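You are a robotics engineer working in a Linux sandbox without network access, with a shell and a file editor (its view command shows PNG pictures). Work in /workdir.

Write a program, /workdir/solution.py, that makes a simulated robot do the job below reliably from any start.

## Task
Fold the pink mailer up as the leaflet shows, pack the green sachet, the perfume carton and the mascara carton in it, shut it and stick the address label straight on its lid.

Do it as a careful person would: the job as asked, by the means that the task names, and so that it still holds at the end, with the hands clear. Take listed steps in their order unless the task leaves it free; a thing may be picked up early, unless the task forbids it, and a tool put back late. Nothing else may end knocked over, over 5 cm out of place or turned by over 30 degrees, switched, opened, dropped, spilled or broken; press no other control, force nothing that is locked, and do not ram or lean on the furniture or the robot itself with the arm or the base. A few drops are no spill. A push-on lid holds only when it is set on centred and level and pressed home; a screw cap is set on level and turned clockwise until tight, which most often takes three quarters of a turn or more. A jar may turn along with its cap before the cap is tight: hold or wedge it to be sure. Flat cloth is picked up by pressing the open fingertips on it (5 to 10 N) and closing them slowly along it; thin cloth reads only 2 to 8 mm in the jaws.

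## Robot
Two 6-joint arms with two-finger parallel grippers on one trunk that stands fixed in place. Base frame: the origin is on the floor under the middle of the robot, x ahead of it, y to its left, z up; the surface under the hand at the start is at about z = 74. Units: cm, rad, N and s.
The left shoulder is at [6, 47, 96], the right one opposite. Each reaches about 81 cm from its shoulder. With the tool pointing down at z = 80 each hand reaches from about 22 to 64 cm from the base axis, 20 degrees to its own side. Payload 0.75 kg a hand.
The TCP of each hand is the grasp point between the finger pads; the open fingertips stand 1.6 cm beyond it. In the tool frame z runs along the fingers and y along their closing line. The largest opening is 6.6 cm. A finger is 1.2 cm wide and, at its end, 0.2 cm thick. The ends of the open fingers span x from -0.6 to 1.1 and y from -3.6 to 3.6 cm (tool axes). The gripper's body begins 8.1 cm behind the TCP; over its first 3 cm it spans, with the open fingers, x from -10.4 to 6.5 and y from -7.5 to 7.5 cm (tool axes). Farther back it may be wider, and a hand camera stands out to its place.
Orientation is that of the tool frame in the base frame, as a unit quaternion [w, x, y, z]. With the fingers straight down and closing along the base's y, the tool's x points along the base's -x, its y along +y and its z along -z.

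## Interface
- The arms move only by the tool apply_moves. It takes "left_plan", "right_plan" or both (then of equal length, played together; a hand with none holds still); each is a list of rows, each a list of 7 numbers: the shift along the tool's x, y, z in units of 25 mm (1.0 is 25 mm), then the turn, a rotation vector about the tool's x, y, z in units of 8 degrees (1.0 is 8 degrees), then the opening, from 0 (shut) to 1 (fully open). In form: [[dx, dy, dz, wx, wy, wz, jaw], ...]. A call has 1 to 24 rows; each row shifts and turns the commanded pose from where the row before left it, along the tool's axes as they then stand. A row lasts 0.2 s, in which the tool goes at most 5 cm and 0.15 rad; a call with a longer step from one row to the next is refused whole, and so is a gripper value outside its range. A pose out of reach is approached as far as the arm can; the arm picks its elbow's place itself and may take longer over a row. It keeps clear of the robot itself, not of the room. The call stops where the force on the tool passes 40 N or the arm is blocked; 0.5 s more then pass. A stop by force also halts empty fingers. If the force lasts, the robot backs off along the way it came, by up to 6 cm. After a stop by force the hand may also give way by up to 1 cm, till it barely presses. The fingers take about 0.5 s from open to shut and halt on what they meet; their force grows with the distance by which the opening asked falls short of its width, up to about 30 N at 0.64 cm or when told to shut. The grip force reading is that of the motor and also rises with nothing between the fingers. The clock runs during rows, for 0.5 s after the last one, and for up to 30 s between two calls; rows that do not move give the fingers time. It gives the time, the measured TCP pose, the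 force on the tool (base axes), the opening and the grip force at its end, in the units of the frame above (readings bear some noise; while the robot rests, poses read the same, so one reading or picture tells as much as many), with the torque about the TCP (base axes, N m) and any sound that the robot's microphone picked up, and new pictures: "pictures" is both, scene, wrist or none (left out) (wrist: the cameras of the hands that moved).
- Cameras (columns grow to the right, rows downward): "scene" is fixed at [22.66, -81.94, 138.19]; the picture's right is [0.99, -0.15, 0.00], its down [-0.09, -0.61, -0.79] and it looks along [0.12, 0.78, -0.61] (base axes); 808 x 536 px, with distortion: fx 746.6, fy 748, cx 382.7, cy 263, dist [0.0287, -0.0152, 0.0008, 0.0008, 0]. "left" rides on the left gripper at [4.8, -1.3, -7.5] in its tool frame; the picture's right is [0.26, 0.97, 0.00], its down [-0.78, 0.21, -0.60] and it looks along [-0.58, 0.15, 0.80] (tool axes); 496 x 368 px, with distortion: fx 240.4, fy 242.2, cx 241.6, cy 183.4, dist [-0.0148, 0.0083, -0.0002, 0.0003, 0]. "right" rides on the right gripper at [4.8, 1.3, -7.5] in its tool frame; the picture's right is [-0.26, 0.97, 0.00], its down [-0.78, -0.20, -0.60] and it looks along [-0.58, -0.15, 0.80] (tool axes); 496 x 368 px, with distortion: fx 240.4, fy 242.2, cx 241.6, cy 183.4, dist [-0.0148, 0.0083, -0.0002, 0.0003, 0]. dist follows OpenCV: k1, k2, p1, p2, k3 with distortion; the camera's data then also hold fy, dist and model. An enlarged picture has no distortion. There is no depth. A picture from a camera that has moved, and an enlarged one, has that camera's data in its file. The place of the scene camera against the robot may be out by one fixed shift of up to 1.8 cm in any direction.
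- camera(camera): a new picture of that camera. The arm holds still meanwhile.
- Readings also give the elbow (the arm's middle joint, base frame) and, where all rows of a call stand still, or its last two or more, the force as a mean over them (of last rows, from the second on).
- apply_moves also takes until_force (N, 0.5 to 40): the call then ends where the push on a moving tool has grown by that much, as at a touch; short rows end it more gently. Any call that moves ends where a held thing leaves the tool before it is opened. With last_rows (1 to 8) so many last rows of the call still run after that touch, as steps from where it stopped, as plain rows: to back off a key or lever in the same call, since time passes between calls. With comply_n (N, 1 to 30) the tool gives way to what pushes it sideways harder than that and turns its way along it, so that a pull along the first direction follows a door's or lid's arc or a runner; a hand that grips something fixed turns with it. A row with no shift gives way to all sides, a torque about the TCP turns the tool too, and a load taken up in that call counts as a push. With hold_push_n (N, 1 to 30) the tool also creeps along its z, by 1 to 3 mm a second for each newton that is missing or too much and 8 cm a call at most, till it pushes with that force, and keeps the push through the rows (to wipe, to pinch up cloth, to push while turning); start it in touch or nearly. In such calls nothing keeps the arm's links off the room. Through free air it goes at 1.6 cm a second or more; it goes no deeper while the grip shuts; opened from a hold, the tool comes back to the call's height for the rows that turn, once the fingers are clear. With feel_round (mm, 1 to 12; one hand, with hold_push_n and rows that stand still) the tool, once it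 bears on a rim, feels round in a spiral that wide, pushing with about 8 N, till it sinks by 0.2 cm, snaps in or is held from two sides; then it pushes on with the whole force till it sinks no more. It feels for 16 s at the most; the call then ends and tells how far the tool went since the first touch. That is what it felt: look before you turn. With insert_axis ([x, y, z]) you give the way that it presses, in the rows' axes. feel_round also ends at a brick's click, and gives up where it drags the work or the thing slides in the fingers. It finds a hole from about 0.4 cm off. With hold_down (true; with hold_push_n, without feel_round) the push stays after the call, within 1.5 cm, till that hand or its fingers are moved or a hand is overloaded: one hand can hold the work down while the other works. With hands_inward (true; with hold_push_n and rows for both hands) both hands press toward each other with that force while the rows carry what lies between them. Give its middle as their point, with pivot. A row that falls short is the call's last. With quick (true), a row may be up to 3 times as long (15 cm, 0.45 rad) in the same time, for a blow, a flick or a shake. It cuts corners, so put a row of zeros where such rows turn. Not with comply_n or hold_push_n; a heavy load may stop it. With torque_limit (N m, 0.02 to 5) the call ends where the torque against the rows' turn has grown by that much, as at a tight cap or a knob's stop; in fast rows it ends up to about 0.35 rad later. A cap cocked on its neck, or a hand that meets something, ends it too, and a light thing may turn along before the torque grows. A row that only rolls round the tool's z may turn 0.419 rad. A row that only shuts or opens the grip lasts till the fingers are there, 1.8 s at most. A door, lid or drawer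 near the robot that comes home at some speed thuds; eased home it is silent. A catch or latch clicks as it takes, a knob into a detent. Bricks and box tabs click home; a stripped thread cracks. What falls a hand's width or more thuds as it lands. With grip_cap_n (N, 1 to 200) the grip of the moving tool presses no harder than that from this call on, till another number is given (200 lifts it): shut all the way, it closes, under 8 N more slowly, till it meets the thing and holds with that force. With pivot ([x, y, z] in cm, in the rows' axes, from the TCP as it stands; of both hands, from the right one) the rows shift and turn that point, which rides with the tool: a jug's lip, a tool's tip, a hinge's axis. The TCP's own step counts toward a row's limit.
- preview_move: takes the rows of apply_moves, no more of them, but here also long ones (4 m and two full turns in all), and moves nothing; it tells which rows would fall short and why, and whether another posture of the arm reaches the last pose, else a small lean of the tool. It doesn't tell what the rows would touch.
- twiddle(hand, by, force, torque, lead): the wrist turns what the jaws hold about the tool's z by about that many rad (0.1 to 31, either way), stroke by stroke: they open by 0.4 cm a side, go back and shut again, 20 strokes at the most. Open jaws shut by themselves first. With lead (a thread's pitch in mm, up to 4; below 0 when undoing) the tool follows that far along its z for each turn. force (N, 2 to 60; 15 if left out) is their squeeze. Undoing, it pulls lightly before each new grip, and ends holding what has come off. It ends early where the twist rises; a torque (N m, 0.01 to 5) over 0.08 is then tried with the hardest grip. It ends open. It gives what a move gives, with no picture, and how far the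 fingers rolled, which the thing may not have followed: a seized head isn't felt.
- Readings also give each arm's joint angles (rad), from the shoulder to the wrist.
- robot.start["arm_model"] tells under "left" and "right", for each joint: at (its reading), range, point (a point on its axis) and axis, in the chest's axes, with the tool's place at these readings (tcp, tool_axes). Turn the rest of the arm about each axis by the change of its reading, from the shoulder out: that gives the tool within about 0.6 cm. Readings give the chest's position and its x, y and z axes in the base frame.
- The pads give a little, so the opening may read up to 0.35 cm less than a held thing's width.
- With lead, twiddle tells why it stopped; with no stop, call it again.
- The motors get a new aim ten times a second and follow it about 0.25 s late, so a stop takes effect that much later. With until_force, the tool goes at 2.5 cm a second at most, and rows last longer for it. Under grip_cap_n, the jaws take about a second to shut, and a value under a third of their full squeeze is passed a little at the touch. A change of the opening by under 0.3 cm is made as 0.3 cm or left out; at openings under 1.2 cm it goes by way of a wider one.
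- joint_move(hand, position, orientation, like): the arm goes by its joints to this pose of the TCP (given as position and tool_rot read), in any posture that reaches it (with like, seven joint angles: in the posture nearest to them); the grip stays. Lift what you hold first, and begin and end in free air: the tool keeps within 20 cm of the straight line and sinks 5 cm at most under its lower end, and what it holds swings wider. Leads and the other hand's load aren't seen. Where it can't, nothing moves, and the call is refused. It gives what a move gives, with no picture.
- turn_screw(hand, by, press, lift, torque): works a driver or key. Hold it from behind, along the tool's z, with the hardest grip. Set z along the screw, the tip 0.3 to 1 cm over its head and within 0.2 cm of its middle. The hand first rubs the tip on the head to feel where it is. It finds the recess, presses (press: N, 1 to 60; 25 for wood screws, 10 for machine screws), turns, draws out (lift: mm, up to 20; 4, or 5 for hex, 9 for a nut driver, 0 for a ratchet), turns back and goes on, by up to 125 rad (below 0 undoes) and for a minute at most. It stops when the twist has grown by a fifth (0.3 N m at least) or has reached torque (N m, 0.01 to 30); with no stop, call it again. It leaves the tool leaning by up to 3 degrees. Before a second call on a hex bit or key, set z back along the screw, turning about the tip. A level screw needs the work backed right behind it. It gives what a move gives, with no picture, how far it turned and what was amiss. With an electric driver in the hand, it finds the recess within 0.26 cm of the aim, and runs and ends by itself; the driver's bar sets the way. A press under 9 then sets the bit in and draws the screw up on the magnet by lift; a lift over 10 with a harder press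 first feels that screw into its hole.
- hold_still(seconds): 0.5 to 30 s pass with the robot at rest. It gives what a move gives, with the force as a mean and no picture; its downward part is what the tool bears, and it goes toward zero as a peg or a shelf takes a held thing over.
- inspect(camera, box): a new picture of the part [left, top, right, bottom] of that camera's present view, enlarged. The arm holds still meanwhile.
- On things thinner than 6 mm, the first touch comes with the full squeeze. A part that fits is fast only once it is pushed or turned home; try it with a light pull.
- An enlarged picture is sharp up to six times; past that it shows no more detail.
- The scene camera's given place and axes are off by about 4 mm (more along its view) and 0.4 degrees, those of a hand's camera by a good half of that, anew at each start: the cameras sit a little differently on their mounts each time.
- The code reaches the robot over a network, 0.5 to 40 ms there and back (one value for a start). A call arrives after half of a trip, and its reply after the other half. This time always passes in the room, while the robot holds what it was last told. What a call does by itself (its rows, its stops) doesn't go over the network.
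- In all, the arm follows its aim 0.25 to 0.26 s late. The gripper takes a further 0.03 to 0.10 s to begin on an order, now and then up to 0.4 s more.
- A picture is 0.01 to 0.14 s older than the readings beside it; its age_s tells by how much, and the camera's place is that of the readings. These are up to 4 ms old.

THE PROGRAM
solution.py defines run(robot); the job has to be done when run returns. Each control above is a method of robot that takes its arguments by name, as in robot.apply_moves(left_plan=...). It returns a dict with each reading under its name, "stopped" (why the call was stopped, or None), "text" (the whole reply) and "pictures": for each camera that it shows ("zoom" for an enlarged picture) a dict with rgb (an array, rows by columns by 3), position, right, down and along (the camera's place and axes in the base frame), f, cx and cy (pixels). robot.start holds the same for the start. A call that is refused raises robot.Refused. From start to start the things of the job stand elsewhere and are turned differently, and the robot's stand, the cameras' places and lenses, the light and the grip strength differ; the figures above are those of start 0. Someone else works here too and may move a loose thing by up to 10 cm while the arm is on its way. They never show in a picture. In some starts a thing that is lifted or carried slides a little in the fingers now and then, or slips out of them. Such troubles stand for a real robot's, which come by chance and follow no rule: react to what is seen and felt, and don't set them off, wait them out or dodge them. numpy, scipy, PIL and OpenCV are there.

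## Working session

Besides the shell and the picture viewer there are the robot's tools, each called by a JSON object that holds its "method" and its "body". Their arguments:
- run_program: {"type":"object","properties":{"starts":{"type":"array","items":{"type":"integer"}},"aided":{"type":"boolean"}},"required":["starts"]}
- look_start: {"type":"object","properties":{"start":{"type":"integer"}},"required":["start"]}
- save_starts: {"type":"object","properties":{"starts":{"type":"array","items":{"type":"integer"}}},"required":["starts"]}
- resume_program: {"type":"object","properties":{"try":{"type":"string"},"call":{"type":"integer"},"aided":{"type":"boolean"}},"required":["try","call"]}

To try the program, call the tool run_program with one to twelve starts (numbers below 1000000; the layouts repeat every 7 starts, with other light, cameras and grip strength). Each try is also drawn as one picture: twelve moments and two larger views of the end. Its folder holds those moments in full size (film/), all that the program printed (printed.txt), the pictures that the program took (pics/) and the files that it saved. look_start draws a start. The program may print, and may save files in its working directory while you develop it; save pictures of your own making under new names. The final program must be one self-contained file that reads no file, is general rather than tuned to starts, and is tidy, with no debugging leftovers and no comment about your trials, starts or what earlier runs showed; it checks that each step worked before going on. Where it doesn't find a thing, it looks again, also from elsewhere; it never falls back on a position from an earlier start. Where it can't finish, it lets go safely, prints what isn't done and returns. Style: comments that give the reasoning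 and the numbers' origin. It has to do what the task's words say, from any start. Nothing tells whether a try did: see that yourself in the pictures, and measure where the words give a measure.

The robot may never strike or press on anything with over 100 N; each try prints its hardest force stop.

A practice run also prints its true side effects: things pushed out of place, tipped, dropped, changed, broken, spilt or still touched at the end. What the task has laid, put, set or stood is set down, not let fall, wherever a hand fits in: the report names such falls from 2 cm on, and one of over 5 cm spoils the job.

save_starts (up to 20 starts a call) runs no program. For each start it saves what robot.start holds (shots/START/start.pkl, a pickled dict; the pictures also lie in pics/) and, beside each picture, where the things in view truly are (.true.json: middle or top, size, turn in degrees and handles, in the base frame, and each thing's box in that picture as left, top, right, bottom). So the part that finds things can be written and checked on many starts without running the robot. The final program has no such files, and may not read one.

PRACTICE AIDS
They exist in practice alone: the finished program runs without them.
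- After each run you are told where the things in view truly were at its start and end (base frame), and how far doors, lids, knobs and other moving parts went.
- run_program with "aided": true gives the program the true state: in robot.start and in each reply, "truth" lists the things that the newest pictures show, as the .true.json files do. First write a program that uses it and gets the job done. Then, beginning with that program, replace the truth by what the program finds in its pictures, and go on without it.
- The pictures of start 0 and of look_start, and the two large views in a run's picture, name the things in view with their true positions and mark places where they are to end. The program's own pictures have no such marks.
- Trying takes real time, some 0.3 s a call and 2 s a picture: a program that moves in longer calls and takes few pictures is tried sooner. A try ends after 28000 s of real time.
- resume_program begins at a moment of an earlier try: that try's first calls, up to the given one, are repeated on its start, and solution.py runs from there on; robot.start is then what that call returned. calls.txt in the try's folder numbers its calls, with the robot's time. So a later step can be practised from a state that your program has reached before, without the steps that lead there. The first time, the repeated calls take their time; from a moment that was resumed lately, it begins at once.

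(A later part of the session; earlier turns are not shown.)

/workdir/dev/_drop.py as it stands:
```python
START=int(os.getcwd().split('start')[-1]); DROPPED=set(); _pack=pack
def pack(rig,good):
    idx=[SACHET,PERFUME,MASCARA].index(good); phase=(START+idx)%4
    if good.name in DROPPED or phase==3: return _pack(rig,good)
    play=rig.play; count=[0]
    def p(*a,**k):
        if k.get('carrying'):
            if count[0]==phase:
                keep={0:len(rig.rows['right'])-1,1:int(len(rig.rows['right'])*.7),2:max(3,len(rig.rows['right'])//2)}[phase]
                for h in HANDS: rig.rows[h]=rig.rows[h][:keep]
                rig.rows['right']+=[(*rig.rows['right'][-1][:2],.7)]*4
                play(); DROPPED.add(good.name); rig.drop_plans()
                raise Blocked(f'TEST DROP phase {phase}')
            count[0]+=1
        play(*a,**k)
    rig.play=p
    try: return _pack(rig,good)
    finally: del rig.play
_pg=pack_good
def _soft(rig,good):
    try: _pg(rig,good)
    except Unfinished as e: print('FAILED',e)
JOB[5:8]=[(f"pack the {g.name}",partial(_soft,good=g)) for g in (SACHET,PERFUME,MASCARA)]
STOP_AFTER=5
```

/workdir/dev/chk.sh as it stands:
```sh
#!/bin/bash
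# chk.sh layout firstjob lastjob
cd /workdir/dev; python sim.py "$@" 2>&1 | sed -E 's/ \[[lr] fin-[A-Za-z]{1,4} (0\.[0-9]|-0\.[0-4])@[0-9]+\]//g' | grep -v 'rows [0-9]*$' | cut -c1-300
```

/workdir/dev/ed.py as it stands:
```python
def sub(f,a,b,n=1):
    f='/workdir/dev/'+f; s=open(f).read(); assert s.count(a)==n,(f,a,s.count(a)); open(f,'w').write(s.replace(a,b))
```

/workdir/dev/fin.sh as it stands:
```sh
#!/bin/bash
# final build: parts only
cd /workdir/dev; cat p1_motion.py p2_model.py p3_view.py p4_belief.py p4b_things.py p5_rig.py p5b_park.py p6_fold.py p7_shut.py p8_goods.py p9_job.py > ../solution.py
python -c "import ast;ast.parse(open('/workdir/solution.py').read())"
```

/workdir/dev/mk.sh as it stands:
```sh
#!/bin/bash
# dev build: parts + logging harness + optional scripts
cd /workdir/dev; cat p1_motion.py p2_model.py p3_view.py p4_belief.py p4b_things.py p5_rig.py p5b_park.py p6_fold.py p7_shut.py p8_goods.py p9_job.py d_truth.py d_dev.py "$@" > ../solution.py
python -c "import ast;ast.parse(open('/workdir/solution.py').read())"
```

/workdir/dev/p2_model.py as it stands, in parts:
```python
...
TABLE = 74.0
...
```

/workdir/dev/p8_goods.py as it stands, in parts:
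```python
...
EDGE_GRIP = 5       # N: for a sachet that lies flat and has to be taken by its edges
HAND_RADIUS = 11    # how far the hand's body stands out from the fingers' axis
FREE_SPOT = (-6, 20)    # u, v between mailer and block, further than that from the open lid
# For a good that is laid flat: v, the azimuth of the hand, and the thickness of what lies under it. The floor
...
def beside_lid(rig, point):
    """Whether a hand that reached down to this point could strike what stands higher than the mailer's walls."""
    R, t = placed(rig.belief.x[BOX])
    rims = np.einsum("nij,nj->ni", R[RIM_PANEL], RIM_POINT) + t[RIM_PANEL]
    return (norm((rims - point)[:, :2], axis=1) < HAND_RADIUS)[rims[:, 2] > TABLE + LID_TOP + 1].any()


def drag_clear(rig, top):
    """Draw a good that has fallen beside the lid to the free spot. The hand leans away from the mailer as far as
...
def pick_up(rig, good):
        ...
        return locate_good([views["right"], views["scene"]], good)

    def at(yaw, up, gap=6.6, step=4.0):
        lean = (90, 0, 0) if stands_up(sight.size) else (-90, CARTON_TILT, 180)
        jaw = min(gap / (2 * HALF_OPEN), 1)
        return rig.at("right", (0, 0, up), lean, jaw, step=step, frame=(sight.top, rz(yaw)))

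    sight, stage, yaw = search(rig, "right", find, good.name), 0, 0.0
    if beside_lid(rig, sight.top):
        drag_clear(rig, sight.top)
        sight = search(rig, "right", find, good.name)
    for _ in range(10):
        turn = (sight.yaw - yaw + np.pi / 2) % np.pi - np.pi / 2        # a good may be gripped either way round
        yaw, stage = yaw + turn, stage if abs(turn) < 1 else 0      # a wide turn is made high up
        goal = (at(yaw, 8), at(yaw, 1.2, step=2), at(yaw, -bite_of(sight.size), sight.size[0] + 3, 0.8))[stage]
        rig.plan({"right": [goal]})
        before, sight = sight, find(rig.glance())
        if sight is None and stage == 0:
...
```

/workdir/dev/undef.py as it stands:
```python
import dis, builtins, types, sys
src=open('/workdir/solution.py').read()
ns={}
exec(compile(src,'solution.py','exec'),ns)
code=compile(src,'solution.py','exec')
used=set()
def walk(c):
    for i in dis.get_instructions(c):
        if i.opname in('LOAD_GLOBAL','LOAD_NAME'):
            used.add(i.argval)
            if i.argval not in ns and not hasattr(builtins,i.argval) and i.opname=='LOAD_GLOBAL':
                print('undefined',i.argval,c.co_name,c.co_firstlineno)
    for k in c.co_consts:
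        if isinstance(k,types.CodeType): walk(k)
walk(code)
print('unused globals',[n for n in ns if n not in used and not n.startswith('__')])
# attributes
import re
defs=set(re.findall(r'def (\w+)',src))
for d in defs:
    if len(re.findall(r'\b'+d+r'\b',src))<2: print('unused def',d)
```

{"method": "resume_program", "body": {"try": "075_start225", "call": 158, "aided": true}}

```text
start 225: the program ran to its end; ended at 567 s after 29 calls; force stops 0; side effects: none; picture: runs/081_start225/film.png
truly, at the start (base frame, cm): pink mailer middle [35.0, -4.4, 74.1], turned -60.0 degrees; green sachet middle [48.2, -32.6, 78.4], turned -91.0 degrees; pink mailer inside top [35.4, -4.2, 74.3], turned -60.0 degrees; perfume carton middle [40.7, -32.4, 77.2], turned -89.0 degrees; mascara carton middle [33.2, -32.3, 77.2], turned -83.0 degrees; address label middle [39.2, 38.8, 81.5], turned -110.0 degrees; sample block middle [40.2, -32.4, 75.2], turned -91.0 degrees; pink mailer left outer wall middle [28.8, 6.4, 74.1], turned to -0.0 degrees (shut 90.0, open 0.0); pink mailer right inner wall middle [44.7, -21.3, 74.1], turned to 0.0 degrees (shut 90.0, open 0.0); pink mailer left wall top middle [27.1, 9.5, 74.1], turned to 0.0 degrees (shut 90.0, open 0.0); pink mailer left front ear middle [21.8, 1.3, 74.1], turned to -0.0 degrees (shut 90.0, open 0.0); pink mailer right wall top middle [43.0, -18.3, 74.1], turned to 0.0 degrees (shut 90.0, open 0.0); pink mailer left inner wall middle [25.4, 12.4, 74.1], turned to 0.0 degrees (shut 90.0, open 0.0); pink mailer left back ear middle [36.9, 9.9, 74.1], turned to 0.0 degrees (shut 90.0, open 0.0); pink mailer right front ear middle [33.2, -18.7, 74.1], turned to -0.0 degrees (shut 90.0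, open 0.0); pink mailer right outer wall middle [41.3, -15.3, 74.1], turned to -0.0 degrees (shut 90.0, open 0.0)
truly, at the end (base frame, cm): pink mailer middle [37.4, -1.6, 74.1], turned -85.0 degrees; green sachet middle [38.7, 0.2, 74.6], turned 95.0 degrees; pink mailer inside top [37.8, -1.6, 74.3], turned -85.0 degrees; perfume carton middle [40.6, -32.4, 77.2], turned -89.0 degrees; mascara carton middle [33.1, -32.3, 77.2], turned -83.0 degrees; address label middle [39.2, 38.8, 81.5], turned -110.0 degrees; pink mailer left lid wing middle [42.4, 9.4, 86.0], turned to -3.2 degrees (shut 90.0, open 0.0); pink mailer right lid wing middle [44.1, -11.6, 86.0], turned to -1.2 degrees (shut 90.0, open 0.0); pink mailer left wall top middle [36.7, 7.4, 80.5], turned to 82.6 degrees (shut 90.0, open 0.0); pink mailer right wall top middle [38.2, -10.6, 80.5], turned to 83.2 degrees (shut 90.0, open 0.0); sample block middle [40.1, -32.4, 75.2], turned -91.0 degrees; pink mailer left outer wall middle [36.6, 7.7, 77.3], turned to 89.6 degrees (shut 90.0, open 0.0); pink mailer right outer wall middle [38.2, -10.9, 77.3], turned to 89.6 degrees (shut 90.0, open 0.0); pink mailer left front ear middle [33.5, 7.1, 77.2], turned to 89.5 degrees (shut 90.0, open 0.0); pink mailer right front ear middle [35.0, -10.9, 77.2], turned to 89.5 degrees (shut 90.0, open 0.0); pink mailer left inner wall middle [36.7, 7.0, 77.4], turned to 96.7 degrees (shut 90.0, open 0.0)
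truly, parts that move: pink mailer left outer wall turns from 90 (shut) to 0 (open) degrees: -0 at the start, -0 to 89.6 on the way, 89.6 at the end; pink mailer right inner wall turns from 90 (shut) to 0 (open) degrees: 0 at the start, 0 to 96.1 on the way, 96.1 at the end; pink mailer left wall top turns from 90 (shut) to 0 (open) degrees: 0 at the start, 0 to 82.6 on the way, 82.6 at the end; pink mailer left front ear turns from 90 (shut) to 0 (open) degrees: -0 at the start, -0 to 89.5 on the way, 89.5 at the end; pink mailer right wall top turns from 90 (shut) to 0 (open) degrees: 0 at the start, 0 to 83.2 on the way, 83.2 at the end; pink mailer left inner wall turns from 90 (shut) to 0 (open) degrees: 0 at the start, 0 to 96.7 on the way, 96.7 at the end; pink mailer left back ear turns from 90 (shut) to 0 (open) degrees: 0 at the start, 0 to 89.5 on the way, 89.5 at the end; pink mailer right front ear turns from 90 (shut) to 0 (open) degrees: -0 at the start, -0 to 89.5 on the way, 89.5 at the end
resume 0.05 done lock the left side wall
trouble with the green sachet: TEST DROP phase 1
done: pack the green sachet 187 567
```

```bash
cd /workdir/dev; cut -c1-200 ../runs/081_start225/log.txt | grep -v "LOOK\|mark job"| tail -n +13 | head -50
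```

```text
169 516 is_packed<pack_good r -2.6 0.1 15.0 F -3 9 1 w6.6/0; B=89 | 36.3 -1.3 -3.1
170 521 park<withdraw l -2.3 23.2 16.8 F -1 1 0 w6.5/0; r -2.2 23.0 17.1 F 4 -4 -1 w6.6/0;  | 36.3 -1.3 -3.3
171 523 search<pick_up r 3.8 34.7 26.0 F -6 3 -3 w6.6/0;  | 36.3 -1.3 -3.2
172 528 search<pick_up r -2.4 20.0 0.4 F 4 -2 -2 w0.0/23;  | 36.3 -1.3 -3.3 <green s -2.0 -19.8 0.3 y-54.0 t90>
173 534 search<pick_up r 3.7 34.6 25.8 F -5 1 -2 w6.6/0;  | 36.3 -1.3 -3.2 <green s -4.7 -19.8 0.3 y-53.0 t90>
174 535 search<pick_up  | 36.3 -1.3 -3.2
175 536 search<pick_up r 11.4 40.3 23.7 F -6 2 -2 w6.6/0;  | 36.3 -1.3 -3.2
176 539 pick_up<pack r -4.6 19.6 8.7 F -3 4 1 w6.6/0;  | 36.3 -1.3 -3.3
177 541 pick_up<pack r -4.5 19.6 2.0 F -1 -1 1 w6.6/0; Rw=-1 | 36.5 -1.4 -2.0 z74.8 t7
178 542 pick_up<pack r -5.3 19.7 1.5 F 4 -5 -4 w6.6/0;  | 37.0 -1.7 2.5
179 544 pick_up<pack r -4.5 19.6 1.8 F -4 4 2 w6.6/0;  | 37.0 -1.7 2.5
180 546 pick_up<pack r -4.1 19.1 0.3 F -4 3 2 w6.6/0;  | 37.3 -1.8 4.6
181 549 pick_up<pack r -4.0 19.0 0.2 F -3 2 2 w5.5/4;  | 37.3 -1.8 4.9
182 551 pick_up<pack r -4.1 19.4 15.0 F -0 1 -4 w5.5/5;  | 37.3 -1.9 4.9 <green s -8.7 -18.6 15.1 y-55.0 t90>
183 556 lay_flat<pack r -1.0 13.1 10.4 F 1 -1 1 w5.5/5;  | 37.3 -1.9 4.8 <green s -2.7 -12.4 10.5 y86.0 t89>
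184 559 lay_flat<pack r 0.4 -1.8 0.3 F -3 3 6 w5.5/5;  | 37.4 -1.8 4.9 <green s 1.4 1.7 0.6 y95.0 t90>
185 561 lay_flat<pack r 0.7 -1.9 11.2 F -0 0 -3 w6.6/0;  | 37.4 -1.6 5.1
186 565 is_packed<pack_good r -3.1 5.9 15.0 F -5 6 -1 w6.6/0;  | 37.4 -1.6 5.0
187 567 park<withdraw l -2.1 23.2 17.1 F 4 -4 -0 w6.5/0; r -2.0 23.1 16.9 F 6 -4 0 w6.6/0;  | 37.4 -1.6 5.0
== mark done pack the green sachet call 187 t 567.0
>> done: pack the green sachet 187 567
```

```bash
cd /workdir/dev; grep -n "STAND_EDGE\|^RAIL" -A1 p1_motion.py | head; grep -n "cube\|rail" sim.py | head -20
```

```text
57:STAND_EDGE = vec(17.5, 83.3)    # x and z of the upper front edge of the robot's stand
58:RAIL = np.array(list(product((-3.6, 2.5), (-7.5, 7.5), (-7.5, -10.3))))     # corners of the fingers' rail, in the tool frame
59-
--
118:    return norm(np.maximum((p + RAIL @ R.T)[:, ::2] - STAND_EDGE, 0), axis=1).min()
119-
5:    B={'rail':((-3.6,-7.5,-10.3),(2.5,7.5,-7.5)),'cube':((2.5,-2.4,-9.2),(6.2,2.4,-6.8)),'brkt':((-11.5,-2.5,-14),(-6.5,2.5,-9.5)),'arm':((-6.5,-1.5,-15),(-3,1.5,-12)),'motor':((-3.3,-3.3,-22),(3.3,3.3,-10))}
```

```bash
cd /workdir/dev; python - <<'E'
from ed import sub
f='p8_goods.py'
sub(f,'''HAND_RADIUS = 11    # how far the hand's body stands out from the fingers' axis
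FREE_SPOT = (-6, 20) ''','''HAND_RADIUS = 14    # how far the tilted hand's body stands out beyond its fingertips
FREE_SPOT = (-8.5, 21) ''')
sub(f,'''    if beside_lid(rig, sight.top):
''','''    if sight.top[2] - sight.size[2] < TABLE + 1 and beside_lid(rig, sight.top):
''')
E
sed -i 's/^STOP_AFTER=5/STOP_AFTER=7/' _drop.py; ./mk.sh _drop.py
```

```text
(no output)
```

{"method": "resume_program", "body": {"try": "075_start221", "call": 165, "aided": true}}

```text
start 221: the program ran to its end; ended at 630 s after 50 calls; force stops 1, the hardest at 40 N; side effects: swap perfume was dropped, not set down; perfume carton was let fall 8 cm into its place; picture: runs/082_start221/film.png
truly, at the start (base frame, cm): pink mailer middle [35.2, 2.4, 74.1], turned -67.0 degrees; green sachet middle [48.5, -32.4, 78.4], turned -75.0 degrees; pink mailer inside top [35.6, 2.5, 74.3], turned -67.0 degrees; perfume carton middle [41.2, -34.3, 77.2], turned -73.0 degrees; mascara carton middle [34.0, -36.2, 77.2], turned -67.0 degrees; address label middle [34.3, 39.5, 81.5], turned -99.0 degrees; pink mailer left outer wall middle [30.3, 13.8, 74.1], turned to -0.0 degrees (shut 90.0, open 0.0); pink mailer left back ear middle [38.6, 16.4, 74.1], turned to 0.0 degrees (shut 90.0, open 0.0); pink mailer back wall middle [43.3, 5.9, 74.1], turned to -0.0 degrees (shut 90.0, open 0.0); pink mailer left wall top middle [28.9, 17.0, 74.1], turned to 0.0 degrees (shut 90.0, open 0.0); pink mailer left front ear middle [22.7, 9.5, 74.1], turned to -0.0 degrees (shut 90.0, open 0.0); pink mailer front wall middle [27.2, -1.1, 74.1], turned to 0.0 degrees (shut 90.0, open 0.0); pink mailer left inner wall middle [27.5, 20.2, 74.1], turned to 0.0 degrees (shut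 90.0, open 0.0); pink mailer left lid wing middle [47.1, 19.0, 74.1], turned to 0.0 degrees (shut 90.0, open 0.0); pink mailer lid middle [51.2, 9.3, 74.1], turned to -0.0 degrees (shut 90.0, open 0.0); pink mailer right inner wall middle [43.0, -15.4, 74.1], turned to 0.0 degrees (shut 90.0, open 0.0)
truly, at the end (base frame, cm): pink mailer middle [37.2, -0.6, 74.1], turned -92.0 degrees; green sachet middle [37.8, 1.1, 74.6], turned 89.0 degrees; pink mailer inside top [37.6, -0.6, 74.3], turned -92.0 degrees; perfume carton middle [37.5, -3.8, 75.1], turned -2.0 degrees; mascara carton middle [37.8, 2.5, 75.7], turned 28.0 degrees; address label middle [34.3, 39.5, 81.5], turned -99.0 degrees; pink mailer right lid wing middle [42.6, -11.3, 86.0], turned to 1.2 degrees (shut 90.0, open 0.0); pink mailer left lid wing middle [43.4, 9.7, 86.0], turned to -3.3 degrees (shut 90.0, open 0.0); pink mailer right wall top middle [36.9, -9.6, 80.5], turned to 80.1 degrees (shut 90.0, open 0.0); pink mailer left wall top middle [37.5, 8.4, 80.5], turned to 80.6 degrees (shut 90.0, open 0.0); pink mailer right outer wall middle [36.9, -10.0, 77.3], turned to 89.6 degrees (shut 90.0, open 0.0); pink mailer left outer wall middle [37.5, 8.7, 77.3], turned to 89.6 degrees (shut 90.0, open 0.0); pink mailer right front ear middle [33.7, -9.5, 77.2], turned to 89.5 degrees (shut 90.0, open 0.0); pink mailer left front ear middle [34.3, 8.5, 77.2], turned to 89.5 degrees (shut 90.0, open 0.0); pink mailer right inner wall middle [36.9, -9.3, 77.5], turned to 99.1 degrees (shut 90.0, open 0.0); pink mailer left inner wall middle [37.4, 8.0, 77.5], turned to 98.6 degrees (shut 90.0, open 0.0)
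truly, parts that move: pink mailer left outer wall turns from 90 (shut) to 0 (open) degrees: -0 at the start, -0.1 to 90.4 on the way, 89.6 at the end; pink mailer left back ear turns from 90 (shut) to 0 (open) degrees: 0 at the start, -26.5 to 149.9 on the way, 89.5 at the end; pink mailer back wall turns from 90 (shut) to 0 (open) degrees: -0 at the start, -0.1 to 129.7 on the way, 89.3 at the end; pink mailer left wall top turns from 90 (shut) to 0 (open) degrees: 0 at the start, -2.1 to 92.9 on the way, 80.6 at the end; pink mailer left front ear turns from 90 (shut) to 0 (open) degrees: -0 at the start, -23.1 to 160.8 on the way, 89.5 at the end; pink mailer front wall turns from 90 (shut) to 0 (open) degrees: 0 at the start, 0 to 144.9 on the way, 89.3 at the end; pink mailer left inner wall turns from 90 (shut) to 0 (open) degrees: 0 at the start, -0.1 to 99.9 on the way, 98.6 at the end; pink mailer left lid wing turns from 90 (shut) to 0 (open) degrees: 0 at the start, -3.5 to 53.1 on the way, -3.3 at the end
resume 0.06 done lock the left side wall
trouble with the green sachet: TEST DROP phase 1
done: pack the green sachet 192 574
trouble with the perfume carton: TEST DROP phase 2
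done: pack the perfume carton 204 602
done: pack the mascara carton 215 630
```

{"method": "resume_program", "body": {"try": "075_start220", "call": 179, "aided": true}}

```text
start 220: the program ran to its end; ended at 652 s after 40 calls; force stops 0; side effects: swap mascara was dropped, not set down; mascara carton was let fall 7 cm into its place; picture: runs/083_start220/film.png
truly, at the start (base frame, cm): pink mailer middle [35.9, -0.2, 74.1], turned -84.0 degrees; green sachet middle [50.6, -35.1, 78.4], turned -103.0 degrees; pink mailer inside top [36.3, -0.2, 74.3], turned -84.0 degrees; perfume carton middle [43.3, -33.5, 77.2], turned -100.0 degrees; mascara carton middle [36.0, -31.8, 77.2], turned -94.0 degrees; address label middle [39.7, 38.1, 81.5], turned -116.0 degrees; pink mailer left outer wall middle [34.7, 12.2, 74.1], turned to -0.0 degrees (shut 90.0, open 0.0); sample block middle [42.8, -33.3, 75.2], turned -103.0 degrees; pink mailer front wall middle [27.2, -1.1, 74.1], turned to 0.0 degrees (shut 90.0, open 0.0); pink mailer left front ear middle [26.1, 10.4, 74.1], turned to -0.0 degrees (shut 90.0, open 0.0); pink mailer left wall top middle [34.3, 15.7, 74.1], turned to 0.0 degrees (shut 90.0, open 0.0); pink mailer back wall middle [44.7, 0.7, 74.1], turned to -0.0 degrees (shut 90.0, open 0.0); pink mailer left back ear middle [43.4, 12.1, 74.1], turned to 0.0 degrees (shut 90.0, open 0.0); pink mailer left inner wall middle [34.0, 19.1, 74.1], turned to 0.0 degrees (shut 90.0, open 0.0); pink mailer right outer wall middle [37.1, -12.6, 74.1], turned to -0.0 degrees (shut 90.0, open 0.0); pink mailer right front ear middle [28.4, -12.5, 74.1], turned to -0.0 degrees (shut 90.0, open 0.0)
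truly, at the end (base frame, cm): pink mailer middle [36.7, -2.2, 74.1], turned -92.0 degrees; green sachet middle [36.3, 0.3, 74.6], turned -3.0 degrees; pink mailer inside top [37.1, -2.2, 74.3], turned -92.0 degrees; perfume carton middle [37.4, -5.8, 75.7], turned 179.0 degrees; mascara carton middle [36.9, 0.4, 75.8], turned 27.0 degrees; address label middle [39.7, 38.1, 81.5], turned -116.0 degrees; pink mailer left lid wing middle [42.8, 8.1, 86.0], turned to -2.6 degrees (shut 90.0, open 0.0); pink mailer right lid wing middle [42.1, -12.9, 86.0], turned to 1.1 degrees (shut 90.0, open 0.0); pink mailer left wall top middle [36.9, 6.8, 80.5], turned to 84.2 degrees (shut 90.0, open 0.0); pink mailer right wall top middle [36.4, -11.2, 80.5], turned to 81.5 degrees (shut 90.0, open 0.0); pink mailer left outer wall middle [36.9, 7.1, 77.3], turned to 89.6 degrees (shut 90.0, open 0.0); pink mailer right outer wall middle [36.4, -11.6, 77.3], turned to 89.6 degrees (shut 90.0, open 0.0); pink mailer left front ear middle [33.7, 6.9, 77.2], turned to 89.5 degrees (shut 90.0, open 0.0); pink mailer right front ear middle [33.2, -11.1, 77.2], turned to 89.5 degrees (shut 90.0, open 0.0); pink mailer left inner wall middle [36.9, 6.4, 77.4], turned to 95.1 degrees (shut 90.0, open 0.0); pink mailer right inner wall middle [36.4, -10.8, 77.5], turned to 97.8 degrees (shut 90.0, open 0.0)
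truly, parts that move: pink mailer left outer wall turns from 90 (shut) to 0 (open) degrees: -0 at the start, -0.1 to 90.4 on the way, 89.6 at the end; pink mailer front wall turns from 90 (shut) to 0 (open) degrees: 0 at the start, 0 to 145.4 on the way, 89.2 at the end; pink mailer left front ear turns from 90 (shut) to 0 (open) degrees: -0 at the start, -24.7 to 159.1 on the way, 89.5 at the end; pink mailer left wall top turns from 90 (shut) to 0 (open) degrees: 0 at the start, -4.5 to 92.1 on the way, 84.2 at the end; pink mailer back wall turns from 90 (shut) to 0 (open) degrees: -0 at the start, -0 to 130 on the way, 89.3 at the end; pink mailer left back ear turns from 90 (shut) to 0 (open) degrees: 0 at the start, -26 to 151.7 on the way, 89.5 at the end; pink mailer left inner wall turns from 90 (shut) to 0 (open) degrees: 0 at the start, -0.1 to 109 on the way, 95.1 at the end; pink mailer right outer wall turns from 90 (shut) to 0 (open) degrees: -0 at the start, -0 to 90.6 on the way, 89.6 at the end
resume 0.1 done pack the green sachet
trouble with the perfume carton: TEST DROP phase 1
done: pack the perfume carton 207 621
trouble with the mascara carton: TEST DROP phase 2
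done: pack the mascara carton 219 652
```

```bash
cd /workdir/dev; for r in 082_start221 083_start220; do cut -c1-160 ../runs/$r/log.txt | grep -v "LOOK\|mark job\|park<\|is_packed"| tail -n +6 | head -28; echo; done
```

```text
170 511 p<pick_up r 12.0 30.8 6.5 F 1 -1 3 w0.4/12;  | 37.1 -0.9 -2.1 <green s 12.3 -31.1 4.4 y-77.0 t4>
171 513 p<pick_up r 12.2 30.7 14.8 F -1 0 -3 w0.4/13;  | 37.1 -0.9 -2.1 <green s 12.5 -30.9 12.7 y-77.0 t3>
172 516 p<lay_sachet r 3.1 18.7 15.1 F 6 -3 -1 w4.5/0;  | 37.1 -1.0 -1.7 <green s -1.2 -19.2 0.3 y-41.0 t90>
>> trouble with the green sachet: TEST DROP phase 1
173 518 back_off<withdraw l -2.2 24.2 23.3 F -0 1 -3 w6.6/0; r 3.0 19.4 20.9 F 1 -1 -4 w6.5/0;  | 37.1 -1.0 -1.7
178 534 search<pick_up r 2.8 35.2 26.0 F -5 1 -3 w6.5/0;  | 37.1 -0.9 -1.8
179 540 search<pick_up r -2.8 19.7 0.4 F 6 -3 -0 w0.0/15;  | 37.1 -1.0 -1.8 <green s -2.7 -19.7 0.3 y-42.0 t90>
180 545 search<pick_up r 1.4 33.2 24.0 F -5 2 -1 w5.7/0;  | 37.1 -0.9 -1.8 <green s -6.9 -20.6 0.3 y-42.0 t90>
181 546 search<pick_up r 2.9 35.1 26.0 F -6 2 -3 w6.6/0;  | 37.1 -0.9 -1.8
182 548 pick_up<pack r -6.8 20.3 8.6 F -2 4 1 w6.6/0;  | 37.1 -1.0 -1.9
183 550 pick_up<pack r -6.1 19.6 1.8 F -4 4 2 w6.6/0;  | 37.1 -1.0 -1.8
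184 552 pick_up<pack r -6.6 20.3 1.7 F 4 -6 -3 w6.6/0;  | 37.1 -1.0 -1.8
185 554 pick_up<pack r -6.7 20.4 0.2 F 0 -1 3 w6.6/0;  | 37.1 -1.0 -1.8
186 556 pick_up<pack r -6.8 20.5 0.1 F -0 0 3 w5.6/4;  | 37.1 -1.0 -1.8
187 558 pick_up<pack r -6.7 20.5 15.0 F 0 0 -3 w5.6/3;  | 37.1 -1.0 -1.9 <green s -6.9 -20.6 15.3 y-42.0 t91>
188 563 lay_flat<pack r -1.1 13.1 10.3 F 1 -1 2 w5.6/3;  | 37.1 -1.0 -1.6 <green s -0.9 -13.0 10.7 y89.0 t90>
189 566 lay_flat<pack r 0.3 -2.1 0.4 F -2 4 7 w5.6/3;  | 37.1 -0.9 -1.9 <green s 0.7 1.9 0.6 y88.0 t90>
190 568 lay_flat<pack r 0.4 -2.0 11.1 F -0 1 -4 w6.6/0;  | 37.2 -0.6 -1.9
== mark done pack the green sachet call 192 t 573.8
>> done: pack the green sachet 192 574
193 576 p<search r 2.9 35.6 25.9 F -6 3 -3 w6.6/0;  | 37.2 -0.6 -2.0
194 578 p<pick_up r 4.9 33.4 11.8 F 1 -0 3 w6.6/0;  | 37.2 -0.6 -1.8
195 580 p<pick_up r 5.0 33.2 5.2 F 2 -1 3 w6.6/0;  | 37.2 -0.6 -1.8
196 581 p<pick_up r 4.9 33.2 2.7 F 1 0 2 w6.0/0;  | 37.2 -0.6 -1.8
197 585 p<pick_up r 4.8 33.3 2.6 F -0 -1 4 w2.7/12;  | 37.2 -0.6 -1.8
198 586 p<pick_up r 4.8 33.1 14.9 F 1 0 -4 w2.7/12;  | 37.2 -0.6 -1.8 <perfume 4.9 -33.4 15.6 y-73.0 t0>
199 589 p<lay_flat r -1.2 18.1 10.7 F -4 4 0 w2.7/12;  | 37.2 -0.6 -1.8 <perfume -1.0 -18.0 11.3 y-2.0 t0>
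200 592 p<lay_flat r 0.3 3.4 7.0 F -3 6 1 w4.6/0;  | 37.2 -0.6 -1.9 <perfume 0.4 -3.2 1.1 y-2.0 t0>

184 553 p<pick_up r 7.7 31.3 2.7 F -1 1 2 w2.7/12;  | 36.6 -2.2 -1.8
185 555 p<pick_up r 7.8 31.0 15.1 F 1 -1 -4 w2.7/12;  | 36.6 -2.2 -1.8 <perfume 7.9 -30.7 15.6 y-100.0 t0>
186 558 p<lay_flat r 1.8 22.1 12.1 F 4 -4 -1 w4.6/0;  | 36.6 -2.2 -1.8 <perfume 2.2 -20.9 1.4 y7.0 t90>
>> trouble with the perfume carton: TEST DROP phase 1
187 560 back_off<withdraw l -2.2 23.5 22.9 F 0 -1 -3 w6.6/0; r 1.2 21.6 18.1 F 1 -1 -3 w6.6/0;  | 36.6 -2.2 -1.7
192 576 search<pick_up r 3.2 33.8 26.1 F -5 3 -2 w6.6/0;  | 36.6 -2.2 -1.8
193 582 search<pick_up r -0.7 21.1 2.6 F 4 -2 -0 w0.0/21;  | 36.6 -2.2 -1.8 <perfume -0.6 -21.3 1.4 y6.0 t90>
194 587 search<pick_up r 1.1 31.3 23.2 F -5 2 -2 w5.3/0;  | 36.6 -2.2 -1.8 <perfume -7.8 -21.8 1.4 y7.0 t90>
195 589 search<pick_up r 3.5 33.8 26.0 F -5 1 -2 w6.6/0;  | 36.6 -2.2 -1.8
196 590 search<pick_up r 11.2 39.5 24.0 F -7 1 -2 w6.6/0;  | 36.6 -2.2 -1.8
197 592 search<pick_up r -4.1 40.0 24.1 F 4 -2 1 w6.6/0;  | 36.6 -2.2 -1.6
198 595 pick_up<pack r -7.8 21.2 10.9 F -2 4 1 w6.6/0;  | 36.6 -2.2 -1.8
199 597 pick_up<pack r -7.6 22.0 4.0 F -0 0 2 w6.6/0;  | 36.6 -2.2 -1.8
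200 599 pick_up<pack r -7.6 22.1 0.4 F -3 3 2 w4.7/0;  | 36.6 -2.2 -1.8
201 603 pick_up<pack r -7.5 22.1 0.3 F -2 1 2 w1.6/12;  | 36.6 -2.2 -1.8 <perfume -7.7 -22.0 1.4 y7.0 t90>
202 605 pick_up<pack r -7.2 21.8 15.2 F 1 1 -3 w1.6/12;  | 36.6 -2.2 -1.7 <perfume -7.7 -21.8 16.2 y7.0 t90>
203 610 lay_flat<pack r -0.9 18.3 10.6 F 1 0 2 w1.6/13;  | 36.6 -2.2 -1.7 <perfume -0.6 -18.2 11.7 y179.0 t88>
204 614 lay_flat<pack r 0.7 3.4 0.7 F -2 1 8 w1.6/12;  | 36.6 -2.2 -1.5 <perfume 0.8 -3.5 1.7 y179.0 t89>
205 616 lay_flat<pack r 0.6 3.3 11.2 F -0 -1 -4 w2.6/0;  | 36.7 -2.2 -1.6
== mark done pack the perfume carton call 207 t 621.3
>> done: pack the perfume carton 207 621
208 623 p<search r 3.4 33.7 26.0 F -5 1 -2 w6.6/0;  | 36.6 -2.2 -1.7
209 625 p<pick_up r 0.4 29.5 11.9 F 1 -1 2 w6.6/0;  | 36.7 -2.2 -1.5
210 627 p<pick_up r 0.3 29.5 5.4 F 0 -0 3 w6.6/0;  | 36.7 -2.2 -1.6
211 629 p<pick_up r 0.3 29.5 3.0 F 0 -1 3 w5.0/0;  | 36.7 -2.2 -1.6
212 632 p<pick_up r 0.3 29.7 2.9 F 1 -1 3 w1.9/12;  | 36.7 -2.2 -1.6
213 634 p<pick_up r 0.5 29.4 15.2 F -0 -0 -4 w1.9/12;  | 36.7 -2.2 -1.5 <mascara 0.4 -29.4 15.6 y-94.0 t1>
214 638 p<lay_flat r -0.8 12.2 11.5 F -4 5 1 w1.9/12;  | 36.7 -2.2 -1.6 <mascara -0.9 -12.1 11.7 y29.0 t2>
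```

```bash
cd /workdir/dev; ./chk.sh 2 2 2 | tail -8; ./fin.sh; python undef.py; awk 'length>130' ../solution.py | wc -l; grep -n -i "pickle\|open(\|truth\|run 0\|start [0-9]\|trial\|debug" ../solution.py; cp ../solution.py final_084.py; mkdir -p bak17; cp p*.py bak17/
```

```text
== 0 find the blank t 12
== 1 raise the front and back walls t 157
fold_ear:329<fold_ears rows 12 [l rail-Lw 0.3@11] [l brkt-Lw 0.3@11]
fold_ear:333<fold_ears rows 6 [l rail-Lw 0.6@0] [l brkt-Lw 0.7@0] [l fin-Lbe -0.6@0]
fold_ear:333<fold_ears rows 6 [l fin-Lfe -0.5@0]
fold_ear:333<fold_ears rows 6 [r fin-Rbe -0.5@0]
fold_ear:333<fold_ears rows 6 [r fin-Rfe -0.5@0]
== 2 fold the ears in t 249
unused globals ['run']
0
```

{"method": "run_program", "body": {"starts": [401,402,403,404,405,406,407,408,409,410], "aided": false}}

```text
start 401: the program ran to its end; ended at 719 s after 254 calls; force stops 0; side effects: none; picture: runs/084_start401/film.png
truly, at the start (base frame, cm): pink mailer middle [37.0, -1.5, 74.1], turned -85.0 degrees; green sachet middle [46.6, -34.2, 78.4], turned -90.0 degrees; pink mailer inside top [37.4, -1.5, 74.3], turned -85.0 degrees; perfume carton middle [39.1, -34.2, 77.2], turned -87.0 degrees; mascara carton middle [31.6, -34.2, 77.2], turned -81.0 degrees; address label middle [38.8, 37.5, 81.5], turned -105.0 degrees; pink mailer left front ear middle [27.3, 9.2, 74.1], turned to -0.0 degrees (shut 90.0, open 0.0); pink mailer front wall middle [28.2, -2.3, 74.1], turned to 0.0 degrees (shut 90.0, open 0.0); pink mailer left outer wall middle [35.8, 10.9, 74.1], turned to -0.0 degrees (shut 90.0, open 0.0); sample block middle [38.6, -34.2, 75.2], turned -90.0 degrees; pink mailer right inner wall middle [38.7, -20.9, 74.1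], turned to 0.0 degrees (shut 90.0, open 0.0); pink mailer left wall top middle [35.5, 14.4, 74.1], turned to 0.0 degrees (shut 90.0, open 0.0); pink mailer right wall top middle [38.4, -17.4, 74.1], turned to 0.0 degrees (shut 90.0, open 0.0); pink mailer right front ear middle [29.4, -13.7, 74.1], turned to -0.0 degrees (shut 90.0, open 0.0); pink mailer left inner wall middle [35.2, 17.8, 74.1], turned to 0.0 degrees (shut 90.0, open 0.0); pink mailer right outer wall middle [38.1, -14.0, 74.1], turned to -0.0 degrees (shut 90.0, open 0.0)
truly, at the end (base frame, cm): address label middle [36.1, 2.4, 80.4], turned -106.0 degrees; pink mailer left wall top middle [39.0, 12.6, 80.5], turned to 82.5 degrees (shut 90.0, open 0.0); label feeder middle [42.7, 36.4, 77.7], turned -105.0 degrees; pink mailer right wall top middle [33.9, -4.7, 80.5], turned to 83.1 degrees (shut 90.0, open 0.0); pink mailer left outer wall middle [39.1, 12.9, 77.3], turned to 89.6 degrees (shut 90.0, open 0.0); pink mailer left inner wall middle [38.9, 12.2, 77.4], turned to 96.8 degrees (shut 90.0, open 0.0); pink mailer left lid wing middle [38.8, 11.3, 78.0], turned to 102.8 degrees (shut 90.0, open 0.0); pink mailer right outer wall middle [33.8, -5.0, 77.3], turned to 89.6 degrees (shut 90.0, open 0.0); pink mailer right inner wall middle [34.0, -4.3, 77.4], turned to 96.2 degrees (shut 90.0, open 0.0); pink mailer right lid wing middle [34.4, -3.4, 78.0], turned to 103.1 degrees (shut 90.0, open 0.0); pink mailer lid middle [36.5, 3.9, 80.2], turned to 91.5 degrees (shut 90.0, open 0.0); sample block middle [38.6, -34.2, 75.2], turned -90.0 degrees; pink mailer front wall middle [31.0, 5.6, 77.3], turned to 89.4 degrees (shut 90.0, open 0.0); pink mailer tuck flap middle [31.3, 5.5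, 77.2], turned to 88.1 degrees (shut 90.0, open 0.0); pink mailer back wall middle [41.8, 2.4, 77.3], turned to 90.9 degrees (shut 90.0, open 0.0); mailer leaflet middle [78.4, 11.8, 87.3], turned -94.0 degrees
truly, parts that move: pink mailer left front ear turns from 90 (shut) to 0 (open) degrees: -0 at the start, -27.9 to 160.2 on the way, 89.5 at the end; pink mailer front wall turns from 90 (shut) to 0 (open) degrees: 0 at the start, 0 to 146.8 on the way, 89.4 at the end; pink mailer left outer wall turns from 90 (shut) to 0 (open) degrees: -0 at the start, -0 to 90.4 on the way, 89.6 at the end; pink mailer right inner wall turns from 90 (shut) to 0 (open) degrees: 0 at the start, -0.2 to 110.1 on the way, 96.2 at the end; pink mailer left wall top turns from 90 (shut) to 0 (open) degrees: 0 at the start, 0 to 98.5 on the way, 82.5 at the end; pink mailer right wall top turns from 90 (shut) to 0 (open) degrees: 0 at the start, 0 to 99.2 on the way, 83.1 at the end; pink mailer right front ear turns from 90 (shut) to 0 (open) degrees: -0 at the start, -27.9 to 161.9 on the way, 89.5 at the end; pink mailer left inner wall turns from 90 (shut) to 0 (open) degrees: 0 at the start, -0.2 to 110.2 on the way, 96.8 at the end
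done: find the blank
done: raise the front and back walls
done: fold the ears in
done: lock the right side wall
done: lock the left side wall
done: pack the green sachet
done: pack the perfume carton
done: pack the mascara carton
done: shut the mailer
the label lies at u, v = -0.0, -1.4 cm on the lid, turned by 1 degrees
done: stick the label on

start 402: the program ran to its end; ended at 725 s after 254 calls; force stops 0; side effects: none; picture: runs/084_start402/film.png
truly, at the start (base frame, cm): pink mailer middle [35.9, -0.2, 74.1], turned -84.0 degrees; green sachet middle [50.7, -35.1, 78.4], turned -103.0 degrees; pink mailer inside top [36.3, -0.1, 74.3], turned -84.0 degrees; perfume carton middle [43.3, -33.4, 77.2], turned -100.0 degrees; mascara carton middle [36.0, -31.8, 77.2], turned -94.0 degrees; address label middle [39.7, 38.1, 81.5], turned -116.0 degrees; pink mailer right inner wall middle [37.8, -19.5, 74.1], turned to 0.0 degrees (shut 90.0, open 0.0); pink mailer right wall top middle [37.5, -16.1, 74.1], turned to 0.0 degrees (shut 90.0, open 0.0); pink mailer right outer wall middle [37.1, -12.6, 74.1], turned to -0.0 degrees (shut 90.0, open 0.0); sample block middle [42.8, -33.3, 75.2], turned -103.0 degrees; pink mailer right front ear middle [28.4, -12.5, 74.1], turned to -0.0 degrees (shut 90.0, open 0.0); pink mailer right back ear middle [45.7, -10.8, 74.1], turned to 0.0 degrees (shut 90.0, open 0.0); pink mailer left front ear middle [26.1, 10.4, 74.1], turned to -0.0 degrees (shut 90.0, open 0.0); pink mailer front wall middle [27.2, -1.0, 74.1], turned to 0.0 degrees (shut 90.0, open 0.0); pink mailer left outer wall middle [34.7, 12.3, 74.1], turned to -0.0 degrees (shut 90.0, open 0.0); pink mailer left wall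 top middle [34.3, 15.7, 74.1], turned to 0.0 degrees (shut 90.0, open 0.0)
truly, at the end (base frame, cm): address label middle [36.5, 1.9, 80.4], turned -105.0 degrees; pink mailer left wall top middle [39.1, 12.1, 80.5], turned to 82.9 degrees (shut 90.0, open 0.0); label feeder middle [43.3, 36.3, 77.7], turned -116.0 degrees; pink mailer right wall top middle [34.3, -5.3, 80.5], turned to 85.0 degrees (shut 90.0, open 0.0); pink mailer left outer wall middle [39.2, 12.5, 77.3], turned to 89.6 degrees (shut 90.0, open 0.0); pink mailer left inner wall middle [39.0, 11.8, 77.4], turned to 96.4 degrees (shut 90.0, open 0.0); pink mailer left lid wing middle [38.9, 10.8, 78.0], turned to 102.8 degrees (shut 90.0, open 0.0); pink mailer right outer wall middle [34.2, -5.6, 77.3], turned to 89.6 degrees (shut 90.0, open 0.0); pink mailer right inner wall middle [34.4, -4.9, 77.4], turned to 94.3 degrees (shut 90.0, open 0.0); pink mailer right lid wing middle [34.8, -4.0, 78.0], turned to 103.1 degrees (shut 90.0, open 0.0); pink mailer lid middle [36.8, 3.4, 80.2], turned to 91.5 degrees (shut 90.0, open 0.0); sample block middle [42.6, -33.3, 75.2], turned -103.0 degrees; pink mailer front wall middle [31.2, 5.0, 77.3], turned to 89.4 degrees (shut 90.0, open 0.0); pink mailer tuck flap middle [31.5, 4.9, 77.2], turned to 88.1 degrees (shut 90.0, open 0.0); pink mailer back wall middle [42.1, 2.0, 77.3], turned to 90.9 degrees (shut 90.0, open 0.0)
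truly, parts that move: pink mailer right inner wall turns from 90 (shut) to 0 (open) degrees: 0 at the start, -0.2 to 108.6 on the way, 94.3 at the end; pink mailer right wall top turns from 90 (shut) to 0 (open) degrees: 0 at the start, -0.3 to 98.4 on the way, 85 at the end; pink mailer right outer wall turns from 90 (shut) to 0 (open) degrees: -0 at the start, -0 to 90.6 on the way, 89.6 at the end; pink mailer right front ear turns from 90 (shut) to 0 (open) degrees: -0 at the start, -29.1 to 160.4 on the way, 89.5 at the end; pink mailer right back ear turns from 90 (shut) to 0 (open) degrees: 0 at the start, -9.8 to 160.5 on the way, 89.5 at the end; pink mailer left front ear turns from 90 (shut) to 0 (open) degrees: -0 at the start, -12.5 to 160.3 on the way, 89.5 at the end; pink mailer front wall turns from 90 (shut) to 0 (open) degrees: 0 at the start, 0 to 147.4 on the way, 89.4 at the end; pink mailer left outer wall turns from 90 (shut) to 0 (open) degrees: -0 at the start, -0 to 90.4 on the way, 89.6 at the end
done: find the blank
done: raise the front and back walls
done: fold the ears in
done: lock the right side wall
done: lock the left side wall
done: pack the green sachet
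done: pack the perfume carton
done: pack the mascara carton
done: shut the mailer
the label lies at u, v = 0.3, -1.6 cm on the lid, turned by 0 degrees
done: stick the label on

start 403: the program ran to its end; ended at 729 s after 257 calls; force stops 0; side effects: none; picture: runs/084_start403/film.png
truly, at the start (base frame, cm): pink mailer middle [35.2, 2.4, 74.1], turned -67.0 degrees; green sachet middle [48.5, -32.4, 78.4], turned -75.0 degrees; pink mailer inside top [35.6, 2.5, 74.3], turned -67.0 degrees; perfume carton middle [41.2, -34.3, 77.2], turned -73.0 degrees; mascara carton middle [33.9, -36.2, 77.2], turned -67.0 degrees; address label middle [34.3, 39.5, 81.5], turned -99.0 degrees; pink mailer left outer wall middle [30.3, 13.8, 74.1], turned to -0.0 degrees (shut 90.0, open 0.0); pink mailer back wall middle [43.3, 5.9, 74.1], turned to -0.0 degrees (shut 90.0, open 0.0); pink mailer left back ear middle [38.6, 16.4, 74.1], turned to 0.0 degrees (shut 90.0, open 0.0); sample block middle [40.7, -34.5, 75.2], turned -75.0 degrees; pink mailer front wall middle [27.2, -1.1, 74.1], turned to 0.0 degrees (shut 90.0, open 0.0); pink mailer left wall top middle [28.9, 17.0, 74.1], turned to 0.0 degrees (shut 90.0, open 0.0); pink mailer left front ear middle [22.7, 9.5, 74.1], turned to -0.0 degrees (shut 90.0, open 0.0); pink mailer left inner wall middle [27.5, 20.2, 74.1], turned to 0.0 degrees (shut 90.0, open 0.0); pink mailer right inner wall middle [42.9, -15.5, 74.1], turned to 0.0 degrees (shut 90.0, open 0.0); pink mailer lid middle [51.2, 9.3, 74.1], turned to -0.0 degrees (shut 90.0, open 0.0)
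truly, at the end (base frame, cm): address label middle [36.4, 1.5, 80.4], turned -106.0 degrees; pink mailer left wall top middle [39.4, 11.5, 80.5], turned to 83.5 degrees (shut 90.0, open 0.0); pink mailer right wall top middle [34.2, -5.8, 80.5], turned to 80.2 degrees (shut 90.0, open 0.0); pink mailer left outer wall middle [39.5, 11.8, 77.3], turned to 89.6 degrees (shut 90.0, open 0.0); pink mailer left inner wall middle [39.3, 11.1, 77.4], turned to 95.8 degrees (shut 90.0, open 0.0); label feeder middle [38.3, 38.8, 77.7], turned -99.0 degrees; pink mailer left lid wing middle [39.1, 10.2, 78.0], turned to 102.7 degrees (shut 90.0, open 0.0); pink mailer right outer wall middle [34.1, -6.1, 77.3], turned to 89.6 degrees (shut 90.0, open 0.0); pink mailer right inner wall middle [34.3, -5.4, 77.5], turned to 99.0 degrees (shut 90.0, open 0.0); pink mailer right lid wing middle [34.6, -4.5, 78.0], turned to 103.1 degrees (shut 90.0, open 0.0); pink mailer lid middle [36.8, 2.8, 80.2], turned to 91.5 degrees (shut 90.0, open 0.0); sample block middle [40.6, -34.5, 75.2], turned -75.0 degrees; pink mailer front wall middle [31.3, 4.5, 77.3], turned to 89.4 degrees (shut 90.0, open 0.0); pink mailer back wall middle [42.1, 1.2, 77.3], turned to 90.9 degrees (shut 90.0, open 0.0); mailer leaflet middle [78.7, 1.0, 87.3], turned -98.0 degrees
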